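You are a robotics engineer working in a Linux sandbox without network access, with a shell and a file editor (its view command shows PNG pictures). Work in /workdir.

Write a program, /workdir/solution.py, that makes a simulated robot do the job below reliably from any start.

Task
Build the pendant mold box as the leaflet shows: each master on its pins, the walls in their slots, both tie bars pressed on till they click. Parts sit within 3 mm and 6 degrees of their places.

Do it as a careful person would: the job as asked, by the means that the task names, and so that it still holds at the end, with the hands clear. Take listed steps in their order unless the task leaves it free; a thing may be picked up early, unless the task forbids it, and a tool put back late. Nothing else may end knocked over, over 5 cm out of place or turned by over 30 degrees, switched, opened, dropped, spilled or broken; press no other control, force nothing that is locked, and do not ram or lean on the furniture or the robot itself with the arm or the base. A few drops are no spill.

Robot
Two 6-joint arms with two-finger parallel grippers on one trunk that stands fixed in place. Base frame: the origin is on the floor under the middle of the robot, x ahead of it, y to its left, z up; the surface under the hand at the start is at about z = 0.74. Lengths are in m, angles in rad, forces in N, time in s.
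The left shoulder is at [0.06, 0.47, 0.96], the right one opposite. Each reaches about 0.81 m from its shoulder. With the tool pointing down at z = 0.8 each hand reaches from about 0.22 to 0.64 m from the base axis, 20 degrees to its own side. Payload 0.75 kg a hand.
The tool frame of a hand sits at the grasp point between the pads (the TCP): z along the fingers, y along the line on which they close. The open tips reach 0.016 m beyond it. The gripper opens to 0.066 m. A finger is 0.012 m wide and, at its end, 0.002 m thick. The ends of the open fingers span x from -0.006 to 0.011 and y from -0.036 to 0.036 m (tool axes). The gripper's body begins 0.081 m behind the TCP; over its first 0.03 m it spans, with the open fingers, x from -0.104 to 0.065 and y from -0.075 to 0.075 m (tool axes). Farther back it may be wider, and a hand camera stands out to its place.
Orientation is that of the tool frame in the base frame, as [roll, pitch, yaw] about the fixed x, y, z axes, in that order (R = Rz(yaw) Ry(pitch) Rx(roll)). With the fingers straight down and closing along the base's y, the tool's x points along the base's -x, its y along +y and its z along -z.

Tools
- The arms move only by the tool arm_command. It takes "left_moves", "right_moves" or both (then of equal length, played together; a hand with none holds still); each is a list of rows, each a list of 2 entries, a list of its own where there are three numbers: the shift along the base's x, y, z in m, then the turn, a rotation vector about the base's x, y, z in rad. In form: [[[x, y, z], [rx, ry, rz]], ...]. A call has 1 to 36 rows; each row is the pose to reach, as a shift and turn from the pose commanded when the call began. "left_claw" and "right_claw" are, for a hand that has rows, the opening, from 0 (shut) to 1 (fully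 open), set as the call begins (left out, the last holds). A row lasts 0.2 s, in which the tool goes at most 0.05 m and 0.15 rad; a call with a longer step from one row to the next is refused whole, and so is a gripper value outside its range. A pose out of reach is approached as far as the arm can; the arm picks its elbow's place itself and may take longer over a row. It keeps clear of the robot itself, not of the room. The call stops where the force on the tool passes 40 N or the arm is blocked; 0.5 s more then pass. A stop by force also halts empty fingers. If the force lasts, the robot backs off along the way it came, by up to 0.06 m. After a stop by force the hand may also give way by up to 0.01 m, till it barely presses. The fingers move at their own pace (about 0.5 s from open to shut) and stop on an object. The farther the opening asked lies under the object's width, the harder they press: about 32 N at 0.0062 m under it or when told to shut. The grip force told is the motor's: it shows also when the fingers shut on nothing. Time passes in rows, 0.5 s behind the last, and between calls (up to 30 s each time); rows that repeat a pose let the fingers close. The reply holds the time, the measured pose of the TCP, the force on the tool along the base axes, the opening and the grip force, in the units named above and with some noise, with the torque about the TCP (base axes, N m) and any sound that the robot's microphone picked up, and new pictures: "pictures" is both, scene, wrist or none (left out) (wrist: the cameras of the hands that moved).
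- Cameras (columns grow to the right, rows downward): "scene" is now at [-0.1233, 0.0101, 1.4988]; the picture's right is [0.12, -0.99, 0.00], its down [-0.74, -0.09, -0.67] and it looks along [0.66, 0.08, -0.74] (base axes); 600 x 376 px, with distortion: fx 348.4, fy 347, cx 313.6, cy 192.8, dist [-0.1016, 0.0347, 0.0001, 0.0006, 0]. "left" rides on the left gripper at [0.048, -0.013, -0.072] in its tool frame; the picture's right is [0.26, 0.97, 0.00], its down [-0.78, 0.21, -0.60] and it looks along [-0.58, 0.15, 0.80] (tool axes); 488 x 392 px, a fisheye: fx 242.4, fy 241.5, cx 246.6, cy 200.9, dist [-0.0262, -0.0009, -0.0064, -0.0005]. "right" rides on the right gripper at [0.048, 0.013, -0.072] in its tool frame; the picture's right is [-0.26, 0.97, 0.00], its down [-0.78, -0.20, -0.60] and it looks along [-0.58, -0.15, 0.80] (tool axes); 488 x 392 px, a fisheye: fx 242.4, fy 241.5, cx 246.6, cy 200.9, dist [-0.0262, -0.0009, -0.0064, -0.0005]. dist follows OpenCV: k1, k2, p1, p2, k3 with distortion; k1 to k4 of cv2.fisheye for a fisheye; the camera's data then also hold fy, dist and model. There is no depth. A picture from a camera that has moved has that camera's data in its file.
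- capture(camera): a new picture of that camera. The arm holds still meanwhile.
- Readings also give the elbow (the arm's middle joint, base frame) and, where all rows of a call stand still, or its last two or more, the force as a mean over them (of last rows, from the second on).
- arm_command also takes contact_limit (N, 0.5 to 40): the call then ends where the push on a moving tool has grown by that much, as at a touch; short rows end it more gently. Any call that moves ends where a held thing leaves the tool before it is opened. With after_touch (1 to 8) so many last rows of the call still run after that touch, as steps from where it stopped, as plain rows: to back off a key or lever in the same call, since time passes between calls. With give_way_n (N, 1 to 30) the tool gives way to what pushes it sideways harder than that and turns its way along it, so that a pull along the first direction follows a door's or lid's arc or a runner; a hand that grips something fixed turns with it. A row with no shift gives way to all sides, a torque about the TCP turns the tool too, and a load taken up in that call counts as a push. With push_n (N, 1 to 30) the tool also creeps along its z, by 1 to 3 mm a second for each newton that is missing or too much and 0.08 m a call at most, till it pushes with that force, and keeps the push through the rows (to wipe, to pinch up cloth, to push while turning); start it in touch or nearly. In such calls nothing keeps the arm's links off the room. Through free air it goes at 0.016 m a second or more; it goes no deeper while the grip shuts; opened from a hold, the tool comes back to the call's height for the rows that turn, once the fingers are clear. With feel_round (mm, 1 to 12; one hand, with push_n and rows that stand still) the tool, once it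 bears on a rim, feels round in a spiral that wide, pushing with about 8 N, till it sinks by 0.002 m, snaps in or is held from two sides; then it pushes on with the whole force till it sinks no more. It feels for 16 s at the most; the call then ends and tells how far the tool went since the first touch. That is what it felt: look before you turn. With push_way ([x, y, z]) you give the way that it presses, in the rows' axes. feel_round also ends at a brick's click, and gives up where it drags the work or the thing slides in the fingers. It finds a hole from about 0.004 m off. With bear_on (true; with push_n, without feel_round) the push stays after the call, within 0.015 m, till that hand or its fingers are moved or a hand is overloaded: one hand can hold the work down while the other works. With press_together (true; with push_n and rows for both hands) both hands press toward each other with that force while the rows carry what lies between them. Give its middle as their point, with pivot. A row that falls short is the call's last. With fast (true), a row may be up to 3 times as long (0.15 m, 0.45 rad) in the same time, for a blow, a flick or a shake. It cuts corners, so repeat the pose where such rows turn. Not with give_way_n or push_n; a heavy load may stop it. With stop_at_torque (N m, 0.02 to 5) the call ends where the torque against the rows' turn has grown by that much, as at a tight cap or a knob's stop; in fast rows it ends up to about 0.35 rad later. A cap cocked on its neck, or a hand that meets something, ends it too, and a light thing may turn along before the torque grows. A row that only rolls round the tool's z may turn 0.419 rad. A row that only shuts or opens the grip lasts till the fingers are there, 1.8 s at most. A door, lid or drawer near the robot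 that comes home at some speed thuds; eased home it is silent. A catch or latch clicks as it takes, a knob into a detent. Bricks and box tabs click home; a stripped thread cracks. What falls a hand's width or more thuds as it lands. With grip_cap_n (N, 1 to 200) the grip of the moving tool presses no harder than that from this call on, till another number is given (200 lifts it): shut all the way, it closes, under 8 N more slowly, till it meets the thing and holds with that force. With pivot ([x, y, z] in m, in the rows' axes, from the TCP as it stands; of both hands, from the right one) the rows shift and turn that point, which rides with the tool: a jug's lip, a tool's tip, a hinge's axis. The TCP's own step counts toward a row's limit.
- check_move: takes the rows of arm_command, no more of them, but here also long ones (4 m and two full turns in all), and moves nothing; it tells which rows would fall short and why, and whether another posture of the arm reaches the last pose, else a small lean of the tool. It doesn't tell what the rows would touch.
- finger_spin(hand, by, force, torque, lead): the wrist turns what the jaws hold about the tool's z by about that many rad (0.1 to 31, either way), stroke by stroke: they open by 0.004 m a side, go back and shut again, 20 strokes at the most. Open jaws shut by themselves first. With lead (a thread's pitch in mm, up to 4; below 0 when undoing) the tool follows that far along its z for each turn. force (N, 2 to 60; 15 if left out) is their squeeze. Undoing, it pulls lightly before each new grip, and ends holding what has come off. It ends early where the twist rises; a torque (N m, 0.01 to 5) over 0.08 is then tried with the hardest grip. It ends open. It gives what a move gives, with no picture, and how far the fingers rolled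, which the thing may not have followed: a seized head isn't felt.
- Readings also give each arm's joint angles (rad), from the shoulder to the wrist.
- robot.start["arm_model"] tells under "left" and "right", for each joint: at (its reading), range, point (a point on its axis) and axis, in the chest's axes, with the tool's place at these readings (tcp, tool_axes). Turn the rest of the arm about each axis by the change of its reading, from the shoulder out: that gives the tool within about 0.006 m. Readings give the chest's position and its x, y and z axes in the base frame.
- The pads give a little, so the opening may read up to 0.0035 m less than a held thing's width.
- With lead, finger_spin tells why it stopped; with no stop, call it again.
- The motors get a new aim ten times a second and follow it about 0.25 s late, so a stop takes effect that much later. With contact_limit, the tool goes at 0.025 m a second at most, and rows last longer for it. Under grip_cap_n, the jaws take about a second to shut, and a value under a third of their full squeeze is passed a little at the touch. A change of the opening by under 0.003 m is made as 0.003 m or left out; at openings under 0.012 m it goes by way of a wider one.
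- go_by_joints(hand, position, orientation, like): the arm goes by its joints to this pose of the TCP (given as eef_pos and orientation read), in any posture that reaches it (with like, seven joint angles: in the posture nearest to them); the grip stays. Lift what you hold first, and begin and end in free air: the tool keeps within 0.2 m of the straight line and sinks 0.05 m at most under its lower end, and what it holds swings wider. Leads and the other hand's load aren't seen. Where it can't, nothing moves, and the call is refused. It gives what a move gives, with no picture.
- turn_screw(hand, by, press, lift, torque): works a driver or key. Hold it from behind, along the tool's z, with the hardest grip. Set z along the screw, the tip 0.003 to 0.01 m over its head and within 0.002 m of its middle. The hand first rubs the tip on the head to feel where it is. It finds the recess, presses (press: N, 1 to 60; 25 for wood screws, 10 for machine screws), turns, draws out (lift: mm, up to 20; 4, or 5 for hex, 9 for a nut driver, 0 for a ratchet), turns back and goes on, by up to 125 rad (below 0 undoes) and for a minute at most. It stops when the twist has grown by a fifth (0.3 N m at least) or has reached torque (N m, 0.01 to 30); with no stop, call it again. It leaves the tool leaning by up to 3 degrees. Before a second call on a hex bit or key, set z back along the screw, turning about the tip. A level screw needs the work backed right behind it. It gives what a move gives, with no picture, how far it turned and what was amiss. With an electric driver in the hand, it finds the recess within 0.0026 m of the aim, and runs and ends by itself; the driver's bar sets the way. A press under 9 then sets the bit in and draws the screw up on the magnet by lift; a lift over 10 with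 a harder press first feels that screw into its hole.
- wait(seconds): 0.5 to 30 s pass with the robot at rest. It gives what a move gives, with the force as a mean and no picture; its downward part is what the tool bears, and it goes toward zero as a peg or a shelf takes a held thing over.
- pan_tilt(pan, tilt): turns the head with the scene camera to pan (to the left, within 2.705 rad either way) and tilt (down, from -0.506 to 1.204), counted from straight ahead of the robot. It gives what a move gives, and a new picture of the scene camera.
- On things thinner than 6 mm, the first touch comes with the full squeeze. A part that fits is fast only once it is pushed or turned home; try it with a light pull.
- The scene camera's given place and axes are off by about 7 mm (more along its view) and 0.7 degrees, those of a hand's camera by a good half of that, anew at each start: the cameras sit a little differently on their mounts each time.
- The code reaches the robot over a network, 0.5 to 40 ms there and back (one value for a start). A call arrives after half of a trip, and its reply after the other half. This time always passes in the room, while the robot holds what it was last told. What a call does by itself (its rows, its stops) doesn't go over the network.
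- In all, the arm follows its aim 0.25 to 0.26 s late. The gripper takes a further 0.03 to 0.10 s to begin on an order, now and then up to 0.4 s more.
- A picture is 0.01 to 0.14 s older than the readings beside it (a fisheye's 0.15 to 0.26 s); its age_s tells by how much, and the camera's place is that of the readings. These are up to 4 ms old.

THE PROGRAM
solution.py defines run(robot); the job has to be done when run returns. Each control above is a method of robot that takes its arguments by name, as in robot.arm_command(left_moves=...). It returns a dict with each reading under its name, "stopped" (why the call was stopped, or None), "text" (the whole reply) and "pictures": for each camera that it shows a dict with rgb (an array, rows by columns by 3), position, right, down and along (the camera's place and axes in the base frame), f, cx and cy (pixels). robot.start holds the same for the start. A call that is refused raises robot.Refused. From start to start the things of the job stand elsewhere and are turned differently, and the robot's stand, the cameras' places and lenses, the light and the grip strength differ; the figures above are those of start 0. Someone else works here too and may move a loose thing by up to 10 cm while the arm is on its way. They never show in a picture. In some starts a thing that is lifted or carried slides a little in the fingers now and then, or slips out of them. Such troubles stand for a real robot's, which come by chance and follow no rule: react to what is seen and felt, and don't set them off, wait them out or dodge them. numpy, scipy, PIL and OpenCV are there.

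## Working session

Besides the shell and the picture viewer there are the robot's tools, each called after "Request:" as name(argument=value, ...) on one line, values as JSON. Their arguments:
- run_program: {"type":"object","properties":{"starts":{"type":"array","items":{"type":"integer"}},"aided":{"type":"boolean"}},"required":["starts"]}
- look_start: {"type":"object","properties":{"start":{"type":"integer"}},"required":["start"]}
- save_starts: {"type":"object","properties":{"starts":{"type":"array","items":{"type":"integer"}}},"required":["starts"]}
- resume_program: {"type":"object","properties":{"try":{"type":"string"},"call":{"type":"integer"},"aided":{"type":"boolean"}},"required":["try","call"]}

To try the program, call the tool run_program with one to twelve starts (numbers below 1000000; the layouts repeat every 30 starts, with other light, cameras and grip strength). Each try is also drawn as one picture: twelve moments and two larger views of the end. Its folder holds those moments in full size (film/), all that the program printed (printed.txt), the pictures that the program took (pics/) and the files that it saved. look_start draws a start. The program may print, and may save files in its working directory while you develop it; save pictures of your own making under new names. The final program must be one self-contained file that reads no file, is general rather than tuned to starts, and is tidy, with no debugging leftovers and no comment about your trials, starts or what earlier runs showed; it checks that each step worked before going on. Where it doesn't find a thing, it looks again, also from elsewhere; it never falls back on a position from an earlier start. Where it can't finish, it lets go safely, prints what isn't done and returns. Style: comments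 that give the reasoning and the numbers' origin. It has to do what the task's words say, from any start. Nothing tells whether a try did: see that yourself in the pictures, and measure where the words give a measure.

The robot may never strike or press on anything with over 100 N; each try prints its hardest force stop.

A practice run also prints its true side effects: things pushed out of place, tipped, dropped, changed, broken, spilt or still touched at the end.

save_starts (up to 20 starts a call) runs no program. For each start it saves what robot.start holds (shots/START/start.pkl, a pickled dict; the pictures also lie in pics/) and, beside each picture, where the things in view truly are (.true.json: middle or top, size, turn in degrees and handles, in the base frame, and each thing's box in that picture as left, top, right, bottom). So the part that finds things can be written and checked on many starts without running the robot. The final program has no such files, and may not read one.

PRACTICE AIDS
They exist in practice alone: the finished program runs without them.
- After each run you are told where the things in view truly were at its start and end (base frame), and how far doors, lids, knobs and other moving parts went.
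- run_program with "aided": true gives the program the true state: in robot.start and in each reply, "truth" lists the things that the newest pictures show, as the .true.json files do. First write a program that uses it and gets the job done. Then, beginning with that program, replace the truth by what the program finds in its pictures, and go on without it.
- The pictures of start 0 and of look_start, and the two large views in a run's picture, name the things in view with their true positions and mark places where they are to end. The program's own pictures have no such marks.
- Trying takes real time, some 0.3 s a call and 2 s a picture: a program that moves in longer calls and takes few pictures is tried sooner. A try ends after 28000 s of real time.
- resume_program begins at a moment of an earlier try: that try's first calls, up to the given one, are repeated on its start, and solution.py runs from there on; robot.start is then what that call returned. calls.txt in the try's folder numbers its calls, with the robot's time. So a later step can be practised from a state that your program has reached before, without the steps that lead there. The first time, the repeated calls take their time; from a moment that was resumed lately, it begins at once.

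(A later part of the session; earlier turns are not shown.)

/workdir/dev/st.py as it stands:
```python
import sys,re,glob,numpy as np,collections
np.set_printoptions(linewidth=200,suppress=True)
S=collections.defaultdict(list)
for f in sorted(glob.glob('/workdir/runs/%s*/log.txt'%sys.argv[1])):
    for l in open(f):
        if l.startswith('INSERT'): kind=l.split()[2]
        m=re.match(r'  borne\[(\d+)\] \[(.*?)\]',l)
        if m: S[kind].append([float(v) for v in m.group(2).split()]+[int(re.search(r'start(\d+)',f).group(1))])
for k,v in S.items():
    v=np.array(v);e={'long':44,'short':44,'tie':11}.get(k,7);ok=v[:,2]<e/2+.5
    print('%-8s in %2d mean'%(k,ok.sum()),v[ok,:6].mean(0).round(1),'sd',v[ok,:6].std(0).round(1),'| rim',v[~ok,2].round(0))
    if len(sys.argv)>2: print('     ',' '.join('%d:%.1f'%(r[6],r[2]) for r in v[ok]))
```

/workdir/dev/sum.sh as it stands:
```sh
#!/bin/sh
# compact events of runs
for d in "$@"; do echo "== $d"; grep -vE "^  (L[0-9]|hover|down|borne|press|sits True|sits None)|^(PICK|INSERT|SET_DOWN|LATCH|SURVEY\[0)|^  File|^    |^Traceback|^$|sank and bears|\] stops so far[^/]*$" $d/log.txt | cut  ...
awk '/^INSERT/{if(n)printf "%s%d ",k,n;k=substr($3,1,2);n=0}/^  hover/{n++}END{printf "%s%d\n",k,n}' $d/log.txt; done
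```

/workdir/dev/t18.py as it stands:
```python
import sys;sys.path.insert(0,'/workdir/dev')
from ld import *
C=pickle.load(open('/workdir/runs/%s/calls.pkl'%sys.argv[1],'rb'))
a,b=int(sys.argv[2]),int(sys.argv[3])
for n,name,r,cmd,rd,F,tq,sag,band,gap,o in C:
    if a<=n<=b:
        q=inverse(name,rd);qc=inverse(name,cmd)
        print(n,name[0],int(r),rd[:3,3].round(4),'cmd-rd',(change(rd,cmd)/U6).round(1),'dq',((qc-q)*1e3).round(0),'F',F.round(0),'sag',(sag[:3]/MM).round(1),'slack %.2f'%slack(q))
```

```bash
cd /workdir && W=130 dev/sum.sh runs/020_*; python3 dev/st.py 020
```

```text
== runs/020_start20
DRAG[48] left base at [ 0.513 -0.035] merit 0.1 lean 9 width 20
   [361] heard: snap | -
   [421] heard: snap | -
L12[35] LOST base n82 sh0.11 m40 d[-6.;fl1 he1 di1 te1 lo1 lo1 sh1 sh1 ti1 ti2
== runs/020_start22
DRAG[21] left base at [0.485 0.125] merit 1.1 lean 0 width 20
  sits False heart n108 sh0.81 m6 d[ 0.1 -0.6 -1.9 -0.1  0.5 -2.2]
   [348] heard: snap | -
   [412] heard: snap | -
fl1 he1 di1 te1 lo1 lo2 sh2 sh1 ti1 ti1
== runs/020_start23
DRAG[13] left base at [0.52  0.102] merit 1.3 lean 0 width 20
TROUBLE[158] the long wall was not where it was expected
DELIVER[158] left long wall
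TROUBLE[160] the long wall was not where it was expected
DELIVER[160] left long wall
   [163] stopped in row 3 (left hand): the held thing left the tool; the commanded pose is now the measured one | S
TROUBLE[163] the left arm was stopped on its way
SURVEY[167] ['long wall']
TROUBLE[196] the long wall was not found
SURVEY[196] ['long wall']
TROUBLE[226] the long wall was not found
SURVEY[226] ['long wall']
TROUBLE[256] the long wall was not found
SURVEY[256] ['long wall']
TROUBLE[286] the long wall was not found
L62[199] LOST rack n272 sh0.62 m2 d[-0.;fl1 he1 di1 te1 lo0
== runs/020_start25
DRAG[15] left base at [ 0.432 -0.044] merit -0.6 lean 0 width 20
TROUBLE[213] the long wall did not go in
DELIVER[214] left long wall
TROUBLE[234] the long wall was not where it was expected
DELIVER[235] left long wall
TROUBLE[251] the long wall was not where it was expected
DELIVER[252] left long wall
TROUBLE[268] the long wall was not where it was expected
DELIVER[269] left long wall
TROUBLE[301] a pose is out of the left arm's reach
DELIVER[302] left long wall
TROUBLE[305] the long wall was not where it was expected
DELIVER[305] left long wall
TROUBLE[364] the long wall did not go in
L1[4] LOST rack n385 sh0.60 m10 d[ 4;fl1 he1 di1 te1 lo8 lo2 lo8
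== runs/020_start27
DRAG[13] left base at [0.427 0.054] merit 1.6 lean 0 width 20
   [126] heard: thud / stopped in row 11 (right hand): the held thing left the tool; the commanded pose is now the measured one | 
TROUBLE[126] the right arm was stopped on its way
  sits False long  n99 sh0.82 m8 d[ 1.7 -0.5  1.7  0.  -1.6 -0.1]
TROUBLE[287] the short wall has been moved
TROUBLE[290] the short wall has been moved
SURVEY[290] ['rack']
TROUBLE[296] the short wall has been moved
TROUBLE[299] the short wall has been moved
SURVEY[299] ['rack']
TROUBLE[305] the short wall has been moved
TROUBLE[308] the short wall has been moved
L80[287] LOST rack n65 sh0.57 m1 d[-1.1;L81[290] LOST rack n22 sh0.30 m12 d[ 25;L83[296] LOST rack n71 sh0.58 m5 d[-3.2;L84[299] LOST rack n29 sh0.21 m35 d[  5;L86[305] LOST rack n70 sh0.60 m12 d[ 1.;L87[308] LOST rack n14 sh0.27 m13 d[ 34;fl2 he1 di1 te3 lo2 lo1 sh1
== runs/020_start28
DRAG[13] left base at [0.564 0.14 ] merit 0.8 lean 18 width 20
   [387] heard: snap | -
   [427] heard: snap | -
L2[6] LOST tie b n5 sh0.12 m4 d[-0.;fl1 he1 di1 te1 lo1 lo2 sh1 sh1 ti1 ti1
== runs/020_start29
  sits False disc  n114 sh0.96 m6 d[ 0.8 -1.2 -2.   0.1  0.3 -0.3]
   [384] heard: snap | -
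  sits False tie b n293 sh0.83 m5 d[-0.5  0.6  1.1  0.2 -1.8 -0.3]
   [444] heard: snap | -
fl1 he1 di1 te1 lo1 lo1 sh2 sh1 ti1 ti1
== runs/020_start36
DRAG[13] left base at [0.486 0.063] merit 1.4 lean 0 width 20
  sits False tie b n244 sh0.94 m5 d[ 1.  -0.5 -1.4 -0.3 -1.4 -0.1]
   [380] heard: snap | -
   [415] heard: snap | -
fl1 he1 di1 te1 lo2 lo1 sh1 sh1 ti1 ti1
== runs/020_start41
DRAG[13] left base at [0.41  0.018] merit 1.2 lean 0 width 20
SURVEY[51] ['rack']
TROUBLE[235] there is no room to pull the base within reach
TROUBLE[236] there is no room to pull the base within reach
TROUBLE[236] there is no room to pull the base within reach
TROUBLE[236] there is no room to pull the base within reach
TROUBLE[236] there is no room to pull the base within reach
TROUBLE[236] there is no room to pull the base within reach
TROUBLE[236] there is no room to pull the base within reach
L16[51] LOST rack n131 sh0.60 m5 d[-0.;L56[204] LOST rack n114 sh0.53 m4 d[-0.;fl1 he1 di1 te1 lo3 lo2
== runs/020_start79
DRAG[13] left base at [ 0.481 -0.058] merit -0.2 lean 9 width 20
DRAG[26] left base at [0.489 0.003] merit 0.7 lean 9 width 20
DRAG[139] right base at [0.513 0.012] merit -2.4 lean 0 width 20
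DRAG[155] left base at [ 0.33  -0.072] merit 0.8 lean 0 width 20
   [428] heard: snap | -
   [477] heard: snap | -
L31[106] LOST heart n6 sh0.08 m13 d[ 2.7;fl1 he1 di1 te1 lo1 lo1 sh1 sh1 ti1 ti1
flower   in 10 mean [ 0.4 -0.3 -0.6 -0.  -0.  -0. ] sd [0.5 0.6 0.6 0.1 0.1 0.1] | rim [7.]
heart    in 10 mean [ 0.6  0.1 -1.3 -0.  -0.1  0. ] sd [0.6 0.7 0.6 0.2 0.2 0.1] | rim []
disc     in 10 mean [ 0.5 -0.1 -0.9 -0.  -0.1  0. ] sd [0.6 0.6 0.4 0.2 0.2 0.1] | rim []
teardrop in 10 mean [ 0.6  0.3 -1.1  0.  -0.1 -0.1] sd [0.8 0.8 0.4 0.2 0.2 0.1] | rim [5. 5.]
long     in 24 mean [ 0.5 -0.3  4.6 -0.4 -0.2 -0. ] sd [0.6 0.7 6.7 0.3 0.2 0.1] | rim [48. 46. 46. 46. 48. 47. 46. 48. 50. 41. 24. 40. 41. 40.]
short    in 13 mean [ 0.2 -0.5  0.7 -0.2 -0.2 -0.1] sd [0.6 0.5 1.6 0.2 0.2 0.1] | rim [45. 42.]
tie      in 12 mean [ 0.3  0.3  1.6  0.  -0.1 -0.1] sd [0.6 0.5 1.3 0.2 0.3 0.1] | rim [11.]
```

```bash
cd /workdir && awk '/PICK.*long/{f=1} f' runs/020_start23/log.txt | cut -c1-190 | head -30; echo ======; awk '/PICK.*long/{f=1} f' runs/020_start25/log.txt | cut -c1-170 | head -120
```

```text
PICK[144] left long wall at [0.391 0.318] merit 3.7 lean 18 width 5
  L43[148] l 0.6s seen:ra | 
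  L44[151] l 0.5s seen:ra | 
  L45[155] l 0.1s seen:lo,ra | held long  sh0.93 d[-0.2  0.1 -0.1  0.1 -0.  -0.2]
INSERT[155] left long wall
  L46[158] l 1.5s seen:ba,ra,ti | held long  sh0.36/0.43/0.58 d[ 0.  0.  0. -0. -0.  0.] | base n632 sh0.82 m4 d[ 3.8  2.6  2.   0.7 -0.8 -0.4]
TROUBLE[158] the long wall was not where it was expected
DELIVER[158] left long wall
INSERT[158] left long wall
  L47[160] l 1.8s seen:ba,ra,ti | held long  sh0.18/0.20/0.51 d[ 0.  0.  0. -0. -0.  0.] | base n657 sh0.84 m5 d[ 0.  -0.2  0.3  0.6 -0.2  0. ]
TROUBLE[160] the long wall was not where it was expected
DELIVER[160] left long wall
INSERT[160] left long wall
  L48[162] l 1.7s seen:ba,lo,ra,ti | held long  sh0.12/0.30/0.54 d[ 5.6 -0.8  0.9 -1.8  8.9  1. ] | base n673 sh0.77 m7 d[-0.1  1.1  0.4  0.8 -0.1 -0.1]
   [163] stopped in row 3 (left hand): the held thing left the tool; the commanded pose is now the measured one | S
TROUBLE[163] the left arm was stopped on its way
  L49[167] l 1.1s seen:ba,ra,ti | 
SURVEY[167] ['long wall']
  L50[169] l 1.2s seen:ba,ra | 
  L51[171] l 1.5s seen:ba,ra,ti | 
  L52[174] r 0.8s seen:ti | 
  L53[176] r 2.0s seen:ba,ti,ti | 
  L54[179] l 1.4s seen:ba,ra,ti,ti | 
  L55[181] l 1.5s seen:ba,ra | 
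  L56[184] r 1.4s seen:ba,ti,ti | 
  L57[186] r 1.5s seen:ti | 
  L58[189] l 0.5s seen:ra | 
  L59[191] l 1.1s seen:ba,ra,ti | 
  L60[194] r 0.5s seen: | 
  L61[196] r 0.2s seen:ti | 
======
PICK[142] left long wall at [0.325 0.212] merit 3.6 lean 18 width 5
  L42[146] l 0.6s seen:ra | 
  L43[148] l 0.6s seen:ra | 
  L44[154] l 1.6s seen:lo,ra | held long  sh0.57/0.62/0.80 d[-4.6 -0.4  2.7  0.2 -0.1  0.4]
INSERT[154] left long wall
  L45[159] l 1.0s seen:ba,lo | held long  sh0.14/0.28/0.68 d[ 3.9 -0.8 -4.6 -2.9 -6.8 -1.1] | base n871 sh0.89 m1 d[ 0.8 -2.5  1.6 -0.6 -0.3 -0.4]
  L46[161] l 1.3s seen:ba,lo | held long  sh0.41/0.69/0.69 d[ 0.5  0.  -0.5  0.1 -1.  -0. ] | base n822 sh0.88 m0 d[ 0.3 -1.1  0.5 -0.2 -0.   0.1]
  L47[164] l 1.2s seen:ba,lo | held long  sh0.48/0.74/0.73 d[-0.4  0.2  0.3 -0.1  0.6  0.3] | base n750 sh0.82 m0 d[ 0.  -0.   0.1 -0.1 -0.1  0.1]
  hover[164] [-1.2 -1.5 48.  -0.5  0.2  0.3] lag0.0 F[ 1. -1.  1.] gap3.8
  down[165] [-0.9 -1.9 47.7 -0.5  0.2  0.1] lag0.0 F[-6.  2.  6.] gap4.0
  borne[165] [-0.9 -1.9 47.7 -0.5  0.2  0.1] lag0.0 F[-6.  2.  6.] gap4.0
  L48[167] l 0.8s seen:ba,lo | held long  sh0.74/0.75 d[-0.   0.1  0.   0.  -0.   0.1] | base n781 sh0.85 m0 d[-0.1  0.2  0.1 -0.  -0.  -0. ]
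  L49[169] l 0.8s seen:ba,lo | held long  sh0.74/0.74 d[-0.  0.  0.  0. -0.  0.] | base n780 sh0.86 m0 d[-0.1 -0.1 -0.1 -0.  -0.   0. ]
  hover[169] [-1.4  0.2 47.6  0.1  0.3  0.1] lag0.0 F[ 0. -1.  3.] gap4.0
  down[170] [-0.9 -1.5 46.1 -0.2  0.   0.1] lag0.0 F[-2. -0.  8.] gap4.0
  down[171] [-0.9 -1.9 46.  -0.4 -0.1 -0. ] lag2.3 F[-4.  1.  7.] gap4.0
  borne[171] [-0.9 -1.9 46.  -0.4 -0.1 -0. ] lag2.3 F[-4.  1.  7.] gap4.0
  L50[173] l 1.1s seen:ba,lo | held long  sh0.32/0.75/0.75 d[ 1.1  0.1 -1.2  0.1 -2.3 -0.1] | base n804 sh0.88 m0 d[ 0.   0.1 -0.  -0.1 -0.  -0. ]
  L51[176] l 0.8s seen:ba,lo | held long  sh0.75/0.74 d[-0.  0.  0.  0. -0.  0.] | base n772 sh0.85 m0 d[-0.1 -0.3  0.1 -0.1  0.   0.1]
  hover[176] [-1.6 -0.9 47.   0.2  0.2 -0. ] lag0.0 F[-2.  2.  0.] gap4.0
  down[177] [-0.8 -2.  46.  -0.3 -0.1 -0. ] lag0.0 F[-2.  0.  8.] gap4.0
  down[178] [-0.8 -2.3 45.9 -0.3 -0.1 -0.1] lag2.3 F[-6.  1.  8.] gap4.0
  borne[178] [-0.8 -2.3 45.9 -0.3 -0.1 -0.1] lag2.3 F[-6.  1.  8.] gap4.0
  L52[180] l 1.1s seen:ba,lo | held long  sh0.34/0.65/0.68 d[ 1.8  0.1 -1.8  0.1 -3.7 -0.1] | base n783 sh0.87 m0 d[-0.   0.1 -0.  -0.  -0.   0. ]
  L53[182] l 1.2s seen:ba,lo | held long  sh0.62/0.62/0.66 d[-0.  0.  0.  0. -0.  0.] | base n727 sh0.81 m0 d[ 0.3 -0.8  0.1 -0.1 -0.1  0.1]
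  hover[182] [-1.4 -2.1 47.6  0.1  0.2 -0. ] lag0.0 F[ 0. -2.  2.] gap4.0
  down[183] [-1.  -4.1 46.6 -0.5 -0.2 -0.3] lag0.0 F[-2. -1.  4.] gap4.0
  down[184] [-0.9 -4.3 46.3 -0.5 -0.3 -0.3] lag2.3 F[-2. -1.  8.] gap4.0
  borne[184] [-0.9 -4.3 46.3 -0.5 -0.3 -0.3] lag2.3 F[-2. -1.  8.] gap4.0
  L54[186] l 1.2s seen:ba,lo | held long  sh0.60/0.59/0.60 d[-0.  -0.   0.  -0.  -0.1 -0. ] | base n759 sh0.87 m0 d[-0.1  0.3  0.1  0.  -0.1 -0.1]
  L55[191] l 0.9s seen:ba,lo | held long  sh0.70/0.64 d[-0.   0.   0.   0.  -0.1  0. ] | base n798 sh0.87 m0 d[-0.2 -0.3 -0.2 -0.1  0.   0.1]
  hover[191] [-1.3  1.8 48.4  0.3  0.4 -0.2] lag0.0 F[-2. -0.  6.] gap4.0
  down[192] [-0.8  0.1 48.1 -0.4  0.2 -0.3] lag0.0 F[-5.  3.  8.] gap4.0
  borne[192] [-0.8  0.1 48.1 -0.4  0.2 -0.3] lag0.0 F[-5.  3.  8.] gap4.0
  L56[194] l 1.1s seen:ba,lo | held long  sh0.41/0.63/0.65 d[ 0.5 -0.1 -0.4  0.1 -1.  -0.1] | base n759 sh0.82 m0 d[ 0.   0.2  0.2 -0.   0.   0.1]
  L57[196] l 1.2s seen:ba,lo | held long  sh0.64/0.64/0.64 d[-0.   0.   0.   0.  -0.1  0. ] | base n781 sh0.87 m0 d[ 0.3 -0.4 -0.  -0.1  0.   0. ]
  hover[196] [-1.2  0.7 48.3  0.1  0.1  0. ] lag0.0 F[-2.  1.  6.] gap4.0
  down[197] [-1.6 -2.9 47.2 -0.4 -0.5 -0.2] lag0.0 F[-0. -0.  4.] gap4.0
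  down[198] [-2.2 -3.3 47.1 -0.5 -0.3 -0.5] lag2.3 F[-5.  1.  9.] gap3.8
  borne[198] [-2.2 -3.3 47.1 -0.5 -0.3 -0.5] lag2.3 F[-5.  1.  9.] gap3.8
  L58[200] l 1.1s seen:ba,lo | held long  sh0.29/0.59/0.64 d[ 0.5  0.1 -0.6 -0.1 -1.1  0.1] | base n758 sh0.85 m0 d[-0.2  0.3  0.2 -0.   0.  -0. ]
  L59[202] l 0.8s seen:ba,lo | held long  sh0.65/0.64 d[-0.  0. -0. -0. -0.  0.] | base n784 sh0.87 m0 d[ 0.  -0.1  0.2  0.  -0.   0.1]
  hover[202] [-1.9 -2.1 47.5 -0.1 -0.2 -0.1] lag0.0 F[-2. -0.  2.] gap3.8
  down[203] [-1.3 -3.9 46.4 -0.6 -0.5 -0.2] lag0.0 F[-2. -1.  5.] gap3.8
  down[204] [-1.3 -4.  45.7 -0.4 -0.2 -0.4] lag2.3 F[-3. -1.  5.] gap3.8
  borne[204] [-1.3 -4.  45.7 -0.4 -0.2 -0.4] lag2.3 F[-3. -1.  5.] gap3.8
  L60[206] l 1.3s seen:ba,lo | held long  sh0.57/0.59/0.59 d[ 0. -0. -0. -0. -0. -0.] | base n767 sh0.87 m0 d[ 0.  -0.1 -0.1  0.  -0.   0. ]
  L61[210] l 1.2s seen:ba,lo | held long  sh0.58/0.64/0.66 d[-0.  0.  0. -0. -0.  0.] | base n802 sh0.88 m0 d[ 0.1 -0.3 -0.1 -0.  -0.  -0. ]
  hover[210] [-2.1  0.5 48.   0.1  0.2 -0.2] lag0.0 F[ 0. -2.  3.] gap3.8
  down[211] [-1.4  0.2 48.3 -0.4  0.1 -0.3] lag0.0 F[-4.  1.  7.] gap4.0
  borne[211] [-1.4  0.2 48.3 -0.4  0.1 -0.3] lag0.0 F[-4.  1.  7.] gap4.0
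  L62[213] l 1.1s seen:ba,lo | held long  sh0.64/0.76/0.76 d[ 0.  -0.1  0.1 -0.  -0.1 -0.1] | base n791 sh0.86 m0 d[-0.   0.2 -0.1 -0.   0.   0. ]
TROUBLE[213] the long wall did not go in
DELIVER[214] left long wall
INSERT[214] left long wall
  L63[217] l 1.0s seen:ba,lo | held long  sh0.62/0.73/0.75 d[ 0.  -0.1 -0.  -0.  -0.  -0.1] | base n832 sh0.90 m3 d[-0.4  0.3  0.3  0.4 -0.3  0.1]
  L64[219] l 1.7s seen:ba,lo | held long  sh0.60/0.61/0.66 d[ 0.  -0.1  0.  -0.  -0.  -0.1] | base n784 sh0.87 m3 d[ 1.1 -0.1 -0.   0.2 -0.5  0.2]
  L65[224] l 1.4s seen:ba,lo | held long  sh0.52/0.67/0.77 d[ 0.3 -0.2 -0.3 -0.1 -0.5 -0.3] | base n667 sh0.84 m1 d[-0.1 -0.6 -0.3  0.1 -0.2  0.1]
  L66[229] l 1.6s seen:ba,lo | held long  sh0.51/0.52/0.78 d[ 0. -0.  0.  0. -0. -0.] | base n686 sh0.86 m1 d[ 0.2  0.1 -0.1 -0.  -0.2  0.1]
  L67[234] l 1.5s seen:ba | held long  sh0.45/0.54/0.77 d[ 0.  0.  0. -0.  0. -0.] | base n680 sh0.84 m1 d[ 0.1  0.4 -0.2  0.1 -0.1  0.3]
TROUBLE[234] the long wall was not where it was expected
DELIVER[235] left long wall
INSERT[235] left long wall
  L68[239] l 1.6s seen:ba,lo | held long  sh0.59/0.72/0.82 d[-0.   0.1  0.   0.   0.   0.1] | base n804 sh0.89 m8 d[-0.9  1.9  0.7  0.2 -0.1  0.9]
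  L69[241] l 1.2s seen:ba,lo | held long  sh0.68/0.71 d[-0.   0.1  0.  -0.  -0.   0.1] | base n780 sh0.87 m5 d[ 1.4  0.1 -0.1 -0.1 -0.3  0.7]
  L70[246] l 1.4s seen:ba,lo | held long  sh0.60/0.65/0.79 d[ 0.  -0.1  0.  -0.  -0.  -0.1] | base n714 sh0.88 m2 d[ 0.3  0.1 -0.3 -0.3 -0.3  0.2]
  L71[251] l 1.6s seen:ba | held long  sh0.50/0.58/0.78 d[ 0.  0.  0.  0.  0. -0.] | base n716 sh0.89 m7 d[ 0.5  0.6  0.2 -0.2 -0.2  0.6]
TROUBLE[251] the long wall was not where it was expected
DELIVER[252] left long wall
INSERT[252] left long wall
  L72[256] l 1.1s seen:ba,lo | held long  sh0.64/0.61/0.72 d[-0.  0.  0. -0. -0.  0.] | base n784 sh0.89 m6 d[-0.6  1.   0.1 -0.1 -0.1  0.7]
  L73[258] l 1.2s seen:ba,lo | held long  sh0.71/0.70 d[-0.  0. -0. -0. -0.  0.] | base n784 sh0.88 m4 d[ 0.2  0.4  0.  -0.3 -0.1  0.5]
  L74[263] l 1.4s seen:ba,lo | held long  sh0.36/0.52/0.55 d[ 0.4 -0.2 -0.4 -0.1 -0.7 -0.2] | base n716 sh0.87 m2 d[ 0.9 -0.2 -0.1 -0.2 -0.1  0.4]
  L75[268] l 1.1s seen:ba | held long  sh0.43/0.44/0.64 d[ 0.  0.  0.  0. -0.  0.] | base n723 sh0.90 m3 d[ 0.   0.1  0.4 -0.3 -0.1  0.4]
TROUBLE[268] the long wall was not where it was expected
DELIVER[269] left long wall
INSERT[269] left long wall
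  L76[272] l 1.3s seen:ba,lo | held long  sh0.22/0.54/0.54 d[ 2.2  0.2 -2.4 -0.1 -4.7 -0. ] | base n791 sh0.89 m2 d[-0.8  2.7  0.   0.2 -0.1  0.1]
  L77[274] l 1.0s seen:ba,lo | held long  sh0.60/0.69/0.74 d[-0. -0. -0. -0.  0.  0.] | base n765 sh0.89 m4 d[ 0.6 -3.2  1.4 -0.7  0.2  0.6]
  L78[279] l 1.4s seen:ba,lo | held long  sh0.56/0.65/0.71 d[ 0.  -0.   0.1 -0.  -0.2 -0. ] | base n732 sh0.86 m1 d[ 0.6 -0.3 -0.3 -0.3  0.   0.1]
  L79[284] l 1.5s seen:ba,lo | held long  sh0.20/0.65/0.73 d[ 1.1  0.1 -1.2 -0.1 -2.3 -0. ] | base n728 sh0.87 m1 d[-0.3 -0.2  0.1 -0.3  0.1  0.1]
  L80[289] l 1.4s seen:ba,lo | held long  sh0.20/0.70/0.73 d[ 1.4  0.  -1.5 -0.1 -3.  -0.1] | base n731 sh0.88 m1 d[-0.  -0.2  0.4 -0.3  0.2  0.1]
  hover[289] [-0.7 -0.9 48.2  2.9 -0.7 -0.3] lag0.0 F[ 0. -6.  8.] gap3.8
  down[290] [ 0.2 -2.9 49.9 -0.6 -0.2 -0.1] lag0.0 F[ 1. -5. 14.] gap3.8
  borne[290] [ 0.2 -2.9 49.9 -0.6 -0.2 -0.1] lag0.0 F[ 1. -5. 14.] gap3.8
  L81[292] l 1.0s seen:ba,lo | held long  sh0.13/0.61/0.66 d[ 4.2  0.3 -4.1 -0.  -8.3 -0.5] | base n728 sh0.88 m4 d[-0.6 -0.8  1.1 -0.5  0.4  0.2]
  L82[297] l 1.3s seen:ba,lo | held long  sh0.09/0.54/0.63 d[ 3.5  0.  -3.4 -0.  -6.9 -0.6] | base n719 sh0.88 m12 d[-0.2 -2.2  2.6 -1.   0.6  0.6]
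  L83[299] l 1.5s seen:ba,lo | held long  sh0.28/0.56/0.61 d[ 3.6  0.2 -3.5 -0.  -7.2 -0.5] | base n670 sh0.86 m15 d[ 0.1 -1.7  1.8 -0.9  0.7  0.5]
  L84[301] l 1.4s seen:ba,lo | held long  sh0.32/0.55/0.63 d[ 2.8  0.1 -2.8 -0.  -5.7 -0.3] | base n636 sh0.87 m17 d[ 0.5 -1.5  1.3 -0.8  0.7  0.7]
  hover[301] [-1.5  1.9 44.2  5.8 -0.4 -0.9] lag0.0 F[ 0. -3. 11.] gap3.8
TROUBLE[301] a pose is out of the left arm's reach
DELIVER[302] left long wall
INSERT[302] left long wall
  L85[305] l 0.8s seen: | held long  sh0.20/0.40/0.50 d[ 0.  0.  0. -0. -0. -0.]
TROUBLE[305] the long wall was not where it was expected
DELIVER[305] left long wall
INSERT[305] left long wall
  L86[307] l 0.9s seen:lo | held long  sh0.20/0.30/0.60 d[  8.1   0.8 -10.5   1.8 -12.5   0.6]
  L87[310] l 1.0s seen:lo | held long  sh0.52/0.59/0.80 d[ 0.1 -0.1 -0.  -0.  -0.  -0.1]
  L88[315] l 0.8s seen:lo | held long  sh0.19/0.52/0.76 d[-1.6  1.3 -2.9  1.8  1.6 -0.3]
  L89[317] l 0.5s seen:lo | held long  sh0.69/0.78 d[-0.   0.  -0.   0.   0.  -0.1]
  hover[317] [-0.1 -0.3 13.6  0.3 -0.3 -0.1] lag0.0 F[-1. -1.  6.] gap3.8
  down[318] [ 0.4 -0.4 14.3 -1.  -0.1 -0.1] lag0.0 F[-2.  0. 18.] gap3.8
  borne[318] [ 0.4 -0.4 14.3 -1.  -0.1 -0.1] lag0.0 F[-2.  0. 18.] gap3.8
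  L90[320] l 0.8s seen:lo | held long  sh0.22/0.73/0.79 d[-1.5  0.   1.2  0.1  2.3  0.3]
  L91[323] l 1.0s seen:lo | held long  sh0.59/0.78/0.79 d[-1.1 -0.2  1.  -0.1  1.9 -0. ]
  L92[325] l 0.6s seen:lo | held long  sh0.67/0.67 d[-0.   0.  -0.   0.  -0.   0.1]
  hover[325] [-0.1  0.2 14.   0.3 -0.2  0.1] lag0.0 F[-1.  0.  4.] gap3.8
  down[326] [ 0.5  0.4 14.1 -1.2  0.2  0.1] lag0.0 F[-3.  0. 16.] gap3.8
  borne[326] [ 0.5  0.4 14.1 -1.2  0.2  0.1] lag0.0 F[-3.  0. 16.] gap3.8
  L93[328] l 0.5s seen:lo | held long  sh0.65/0.72 d[-0.   0.   0.   0.1  0.   0.1]
  L94[332] l 1.1s seen:lo | held long  sh0.62/0.65/0.79 d[ 0.  -0.1 -0.  -0.   0.  -0.1]
  hover[332] [-0.8  1.1 13.5  0.2 -0.1  0.1] lag0.0 F[0. 0. 1.] gap3.8
  down[333] [-0.4  0.4 14.  -0.9 -0.   0.1] lag0.0 F[-2.  1. 14.] gap3.8
  borne[333] [-0.4  0.4 14.  -0.9 -0.   0.1] lag0.0 F[-2.  1. 14.] gap3.8
  L95[335] l 0.5s seen:lo | held long  sh0.71/0.79 d[-0.   0.   0.   0.   0.   0.1]
  L96[338] l 0.6s seen:lo | held long  sh0.65/0.66 d[-0. -0. -0. -0.  0. -0.]
  hover[338] [ 0.3 -0.3 13.8  0.2  0.1  0.2] lag0.0 F[-1.  0.  1.] gap3.8
  down[339] [ 0.5 -1.7 13.8 -0.9  0.1 -0. ] lag0.0 F[-2.  2. 14.] gap3.8
  borne[339] [ 0.5 -1.7 13.8 -0.9  0.1 -0. ] lag0.0 F[-2.  2. 14.] gap3.8
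```

```bash
cd /workdir && python3 dev/mont.py v/a.png 2 0.9 0 runs/020_start23/look045.jpg runs/020_start23/look046.jpg runs/020_start25/look044.jpg runs/020_start25/look045.jpg && cat dev/mont.py dev/t25.py dev/t26.py dev/ld.py
```

```text
import sys,cv2,numpy as np
def mont(files,out,cols=3,scale=1.0,rot=False):
    ims=[]
    for f in files:
        im=cv2.imread(f) if isinstance(f,str) else f
        if rot: im=im[::-1,::-1].copy()
        if scale!=1: im=cv2.resize(im,None,fx=scale,fy=scale,interpolation=cv2.INTER_CUBIC)
        if isinstance(f,str): cv2.putText(im,f.split('/')[-1][:-4],(5,20),0,0.6,(0,255,255),2)
        ims.append(im)
    h=max(i.shape[0] for i in ims); w=max(i.shape[1] for i in ims)
    ims=[cv2.copyMakeBorder(i,0,h-i.shape[0],0,w-i.shape[1],0) for i in ims]
    while len(ims)%cols: ims.append(np.zeros_like(ims[0]))
    cv2.imwrite(out,np.vstack([np.hstack(ims[i:i+cols]) for i in range(0,len(ims),cols)]))
if __name__=='__main__':
    out,cols,scale,rot=sys.argv[1:5]
    mont(sys.argv[5:],out,int(cols),float(scale),int(rot))
# replay in-hand tracking
import sys,re,glob;sys.path.insert(0,'/workdir/dev')
from ld import *
from t22 import seat_of
import collections
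FITS=[];_l=sol.locate
def loc(*a,**k): f=_l(*a,**k);FITS.append(f);return f
sol.locate=loc
def pick_doubt(model): return spread(2,[2,5,1]) if model in MASTERS else spread([1.5,1.2,1],[1,1.5,.2])
S=collections.defaultdict(list)
for f in sorted(glob.glob('/workdir/runs/%s*/log.txt'%sys.argv[1])):
    run=f.split('/')[-2];seat=None
    for l in open(f):
        if l.startswith('PICK'):
            if seat is not None and kind in sys.argv[2]: print(run[4:],kind,line)
            seat=None;line='';kind=l.split()[2]
        g=re.match(r'  L(\d+)\[.*held',l)
        if g and kind in sys.argv[2]:
            m,v=load(run,int(g.group(1)));arm=v.eye;part=arm.held
            if part.model in WALLS and seat is not None and m.pose(part)[2,3]<.765 and abs(m.pose(part)[2,3]-.756)<.01 and line.count('.')>4: part.seat=seat;continue
            if seat is None: seat,doubt=part.seat,pick_doubt(part.model)
            part.seat,arm.leeway=seat,doubt;FITS.clear();m.observe_held(v)
            d=to_vector(inv(seat)@part.seat)/U6;big=np.abs(d[[0,2,4]]).max()>.7
            if big or not line: line+=' L%s(%s)[%.1f %.1f %.1f]'%(g.group(1),'/'.join('%.0f'%(100*x.share) for x in FITS),*d[[0,2,4]])
            else: line+='.' if max(x.share for x in FITS)>.7 else '?'
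            seat,doubt=part.seat,arm.leeway
        g=re.match(r'  borne\[(\d+)\] \[(.*?)\]',l)
        if g and kind in sys.argv[2]:
            old=np.array([float(x) for x in g.group(2).split()])
            if old[2]<11 and kind not in 'long short':
                m.observe(v,m.base);new=to_vector(inv(m.pose(m.base)@seat_of(m,part))@m.pose(part))/U6;line+=' B[%.1f %.1f %.1f %.1f]'%tuple(new[[0,1,2,4]]);S[kind].append(new)
    if seat is not None and kind in sys.argv[2]: print(run[4:],kind,line)
for k,v in S.items(): print(k,len(v),np.mean(v,0).round(1),np.std(v,0).round(1))
# chain replay with zoom: t26.py run first last show,show,...
import sys;sys.path.insert(0,'/workdir/dev')
from ld import *
run,a,b=sys.argv[1],int(sys.argv[2]),int(sys.argv[3]);show=[int(x) for x in sys.argv[4].split(',')]
FITS=[];_l=sol.locate
def loc(*a,**k): f=_l(*a,**k);FITS.append(f);return f
sol.locate=loc
seat=None;ims=[]
for n in range(a,b+1):
    m,v=load(run,n);arm=v.eye;part=arm.held
    if part is None: continue
    if seat is None: seat,doubt=part.seat,spread(2,[2,5,1]) if part.model in MASTERS else spread([1.5,1.2,1],[1,1.5,.2])
    part.seat,arm.leeway=seat,doubt;FITS.clear();m.observe_held(v)
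    print(n,[round(f.share,2) for f in FITS],(to_vector(inv(seat)@part.seat)/U6).round(1),'z %.1f'%(1000*(m.pose(part)[2,3]-.756)))
    if n in show:
        P=v.picture;sc=5;im=cv2.resize(P.rgb[...,::-1],None,fx=sc,fy=sc,interpolation=cv2.INTER_CUBIC)
        for S,col in ((seat,(0,255,255)),(part.seat,(0,0,255))):
            T=inv(arm.mount)@S;e=visible_edges(P,T,close_up(part.model),[(part.model.solids[0],np.eye(4))],m.screens(arm,part))
            for u in P.project(apply(T,e.point)): cv2.circle(im,tuple(int(x) for x in np.round((u*sc+(sc-1)/2)*8)),9,col,-1,cv2.LINE_AA,3)
        L=part.model.outline[:,0].max();ends=P.project(apply(T,[[-L,0,part.model.height],[L,0,part.model.height]]));c=ends[ends[:,1].argmin()]*sc
        M=np.array([[1,0,200-c[0]],[0,1,150-c[1]]],float);ims.append(cv2.warpAffine(im,M,(340,420)))
    seat,doubt=part.seat,arm.leeway
cv2.imwrite('/workdir/v/a.png',np.vstack([np.hstack((ims+[ims[0]*0]*5)[k:k+5]) for k in range(0,len(ims),5)]))
import sys,pickle,time;sys.path.insert(0,'/workdir');sys.path.insert(0,'/workdir/dev')
import sol
from sol import *
from mont import mont
np.set_printoptions(linewidth=200,suppress=True)
U6=np.r_[[MM]*3,[DEG]*3]
MODELS={m.name:m for m in vars(sol).values() if isinstance(m,Model)}
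class Un(pickle.Unpickler):
    def persistent_load(s,k): return None if k=='robot' else MODELS[k]
def load(run,n):
    """map, view as they were right after capture"""
    m,eye,P=Un(open('/workdir/runs/%s/look%03d.pkl'%(run,n),'rb')).load()
    m.left.offset,m.right.offset,m.head.offset=m.x[:6],m.x[6:12],m.x[12:18]
    for a in (m.left,m.right):
        if not hasattr(a,'leeway'): a.leeway=spread(1,1)
    rgb=cv2.imdecode(P.rgb,1);R=P.pose
    d=dict(rgb=rgb,f=P.focal[0],fy=P.focal[1],cx=P.centre[0],cy=P.centre[1],dist=P.dist,model='fisheye' if P.fisheye else 'x',right=R[:3,0],down=R[:3,1],along=R[:3,2],position=R[:3,3])
    return m,View(d,eye)
def overlay(m,view,sc=2):
    P=view.picture;im=cv2.resize(P.rgb[...,::-1],None,fx=sc,fy=sc,interpolation=cv2.INTER_CUBIC)
    for t in [t for t in m.loose() if t.known]+([view.eye.held] if view.eye.held else []):
        e,s=m.shape(t)
        if not len(e): continue
        T=inv(view.eye.camera())@m.pose(t);e=visible_edges(P,T,e,s,m.screens(view.eye,t))
        for u in P.project(apply(T,e.point)): cv2.circle(im,tuple(int(v) for v in np.round((u*sc+(sc-1)/2)*8)),5,(0,255,0) if t in view.seen else (0,0,255),-1,cv2.LINE_AA,3)
    return im
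```

View /workdir/v/a.png

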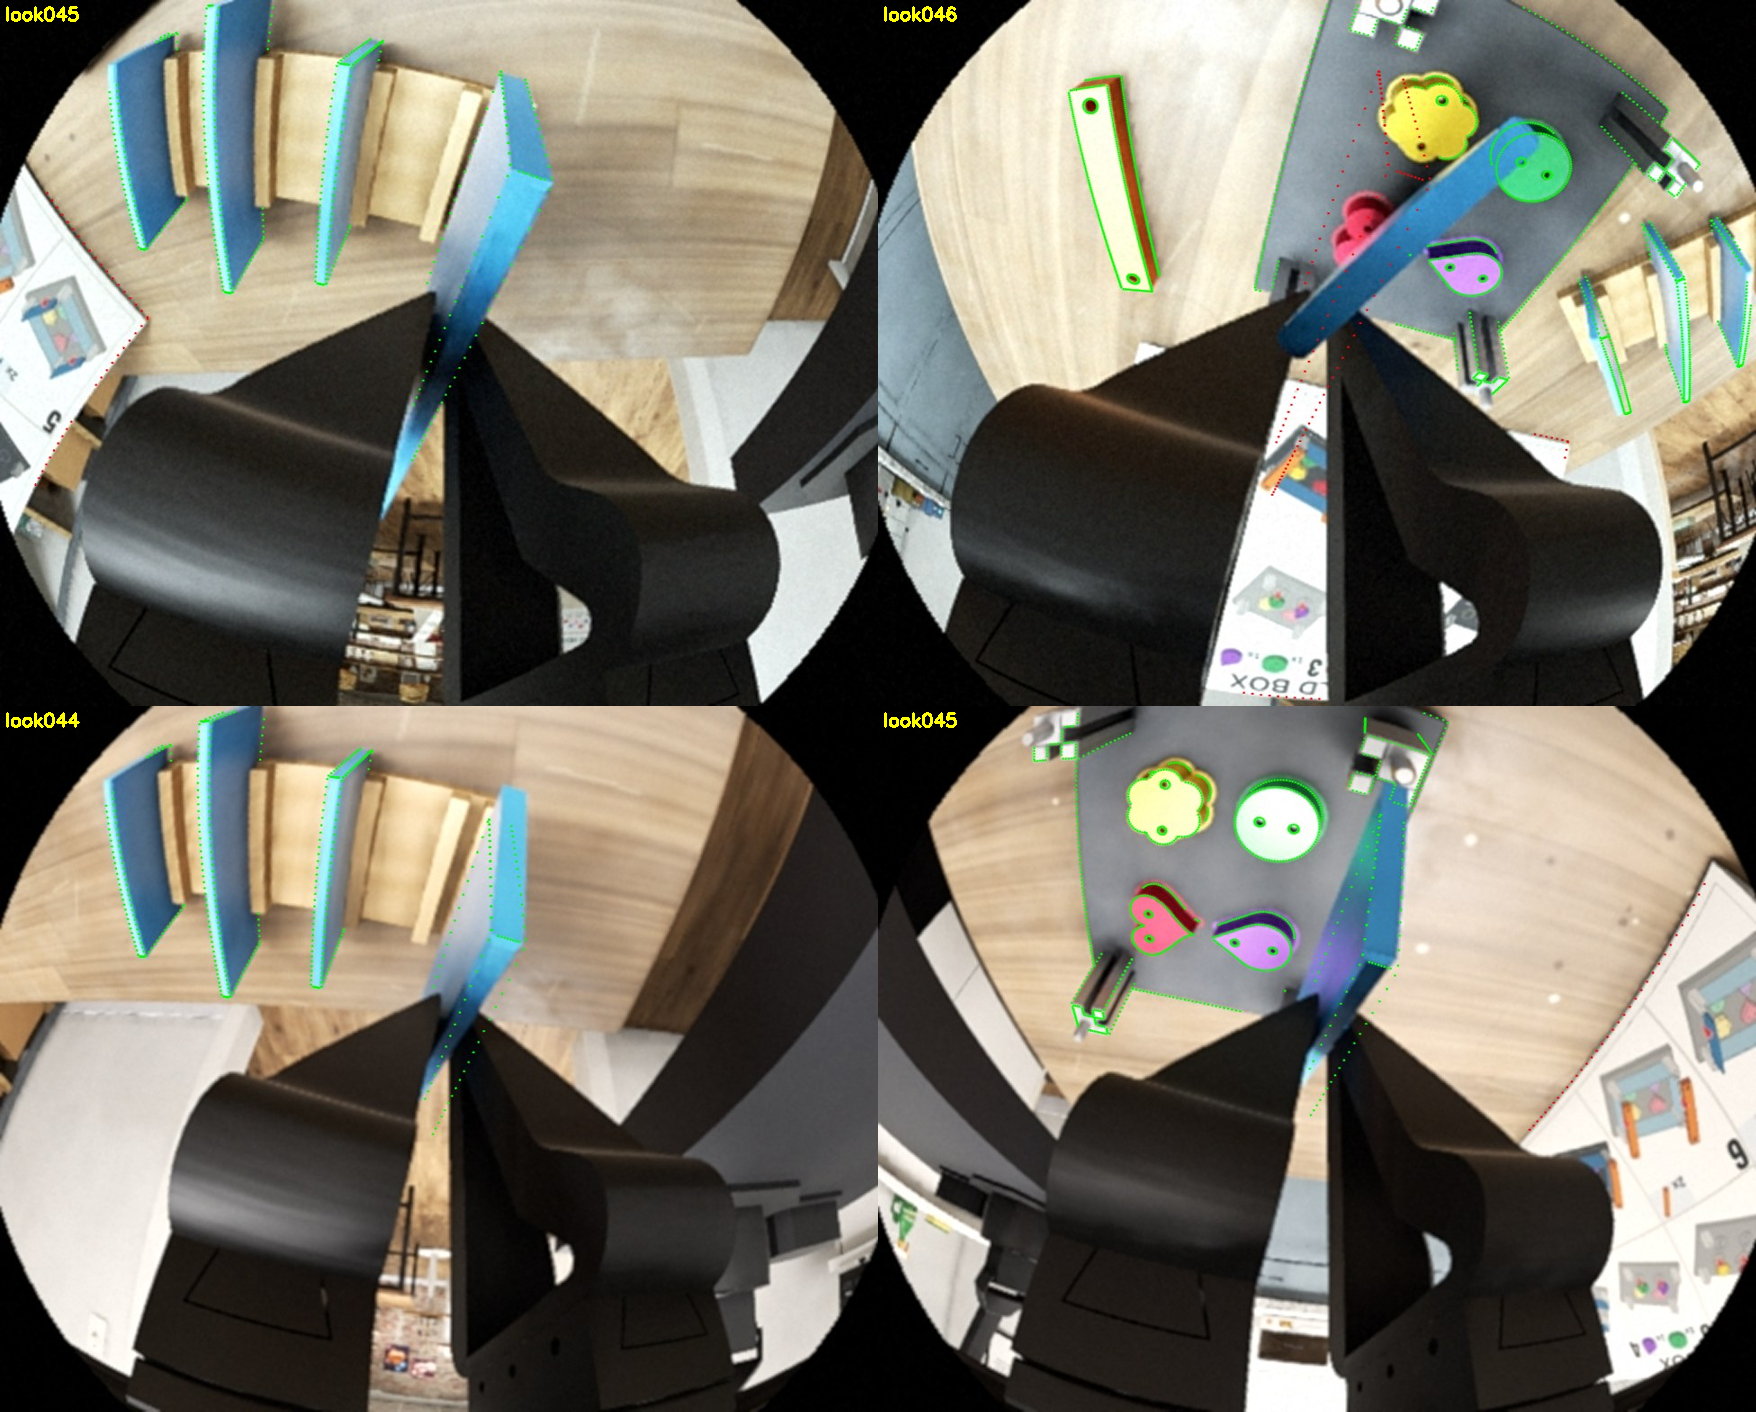

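```bash
cd /workdir && python3 dev/mont.py v/a.png 3 0.62 0 runs/020_start23/look04[46789].jpg runs/020_start23/look051.jpg; python3 dev/t18.py 020_start23 150 164 | cut -c1-200; ls runs/020_start23/film
```

```text
150 l 1 [0.3828 0.2757 0.814 ] cmd-rd [ 6.1 -4.   6.9 -0.8 -1.2  0.1] dq [  1. -10. -14.   4.  -0.  -4.] F [-1.  1.  0.] sag [-5.1  3.1 -2.9] slack 0.57
152 l 1 [0.3869 0.2846 0.7858] cmd-rd [ 5.3 -3.4  6.  -0.6 -1.1  0.4] dq [  1.  -9. -12.   3.   3.  -8.] F [-1.  0.  0.] sag [-5.2  3.2 -3.1] slack 0.48
153 l 1 [0.3868 0.2849 0.7859] cmd-rd [ 5.4 -3.7  5.9 -0.6 -1.1  0.4] dq [ -1.  -9. -13.   5.   3. -11.] F [-1.  1.  1.] sag [-5.2  3.3 -3. ] slack 0.48
154 l 1 [0.3921 0.2827 0.8789] cmd-rd [ 3.1 -1.1  6.6 -0.6 -1.1  0.3] dq [  1. -13.  -6.   5.   0.  -7.] F [ 2. -0. -0.] sag [-5.2  3.3 -3. ] slack 0.73
156 l 1 [0.4932 0.0415 0.8822] cmd-rd [ 2.7 -6.9 13.1 -1.7 -1.5 -0.1] dq [ -4. -10. -20.   2.  -9.  -6.] F [-2.  2.  4.] sag [-2.7  1.2 -2.3] slack 0.40
157 l 1 [0.4931 0.0376 0.8815] cmd-rd [ 1.  -5.5 11.4 -1.6 -0.8  0. ] dq [ -2. -11. -14.  -6.  -4.  -3.] F [-2.  3.  4.] sag [-0.9  3.7  0.1] slack 0.40
159 l 1 [0.4896 0.0365 0.8812] cmd-rd [ 1.2 -6.3 12.3 -1.8 -1.2 -0. ] dq [ -4. -15.  -8.  -2. -13.  -7.] F [-4.  5.  2.] sag [0.1 3.3 1.2] slack 0.38
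161 l 1 [0.4884 0.0335 0.8811] cmd-rd [ 2.4 -3.  12.2 -1.4 -0.9  0.1] dq [  1. -16.  -7.  -2.  -6.  -2.] F [ 1. -2.  3.] sag [0.5 3.4 1.3] slack 0.38
163 l 0 [0.4941 0.0367 0.8628] cmd-rd [0. 0. 0. 0. 0. 0.] dq [0. 0. 0. 0. 0. 0.] F [-0. -0.  1.] sag [0.7 2.9 1.4] slack 0.31
00_0s.png
01_23s.png
02_51s.png
03_91s.png
04_120s.png
05_158s.png
06_201s.png
07_256s.png
08_316s.png
09_452s.png
10_563s.png
11_679s.png
```

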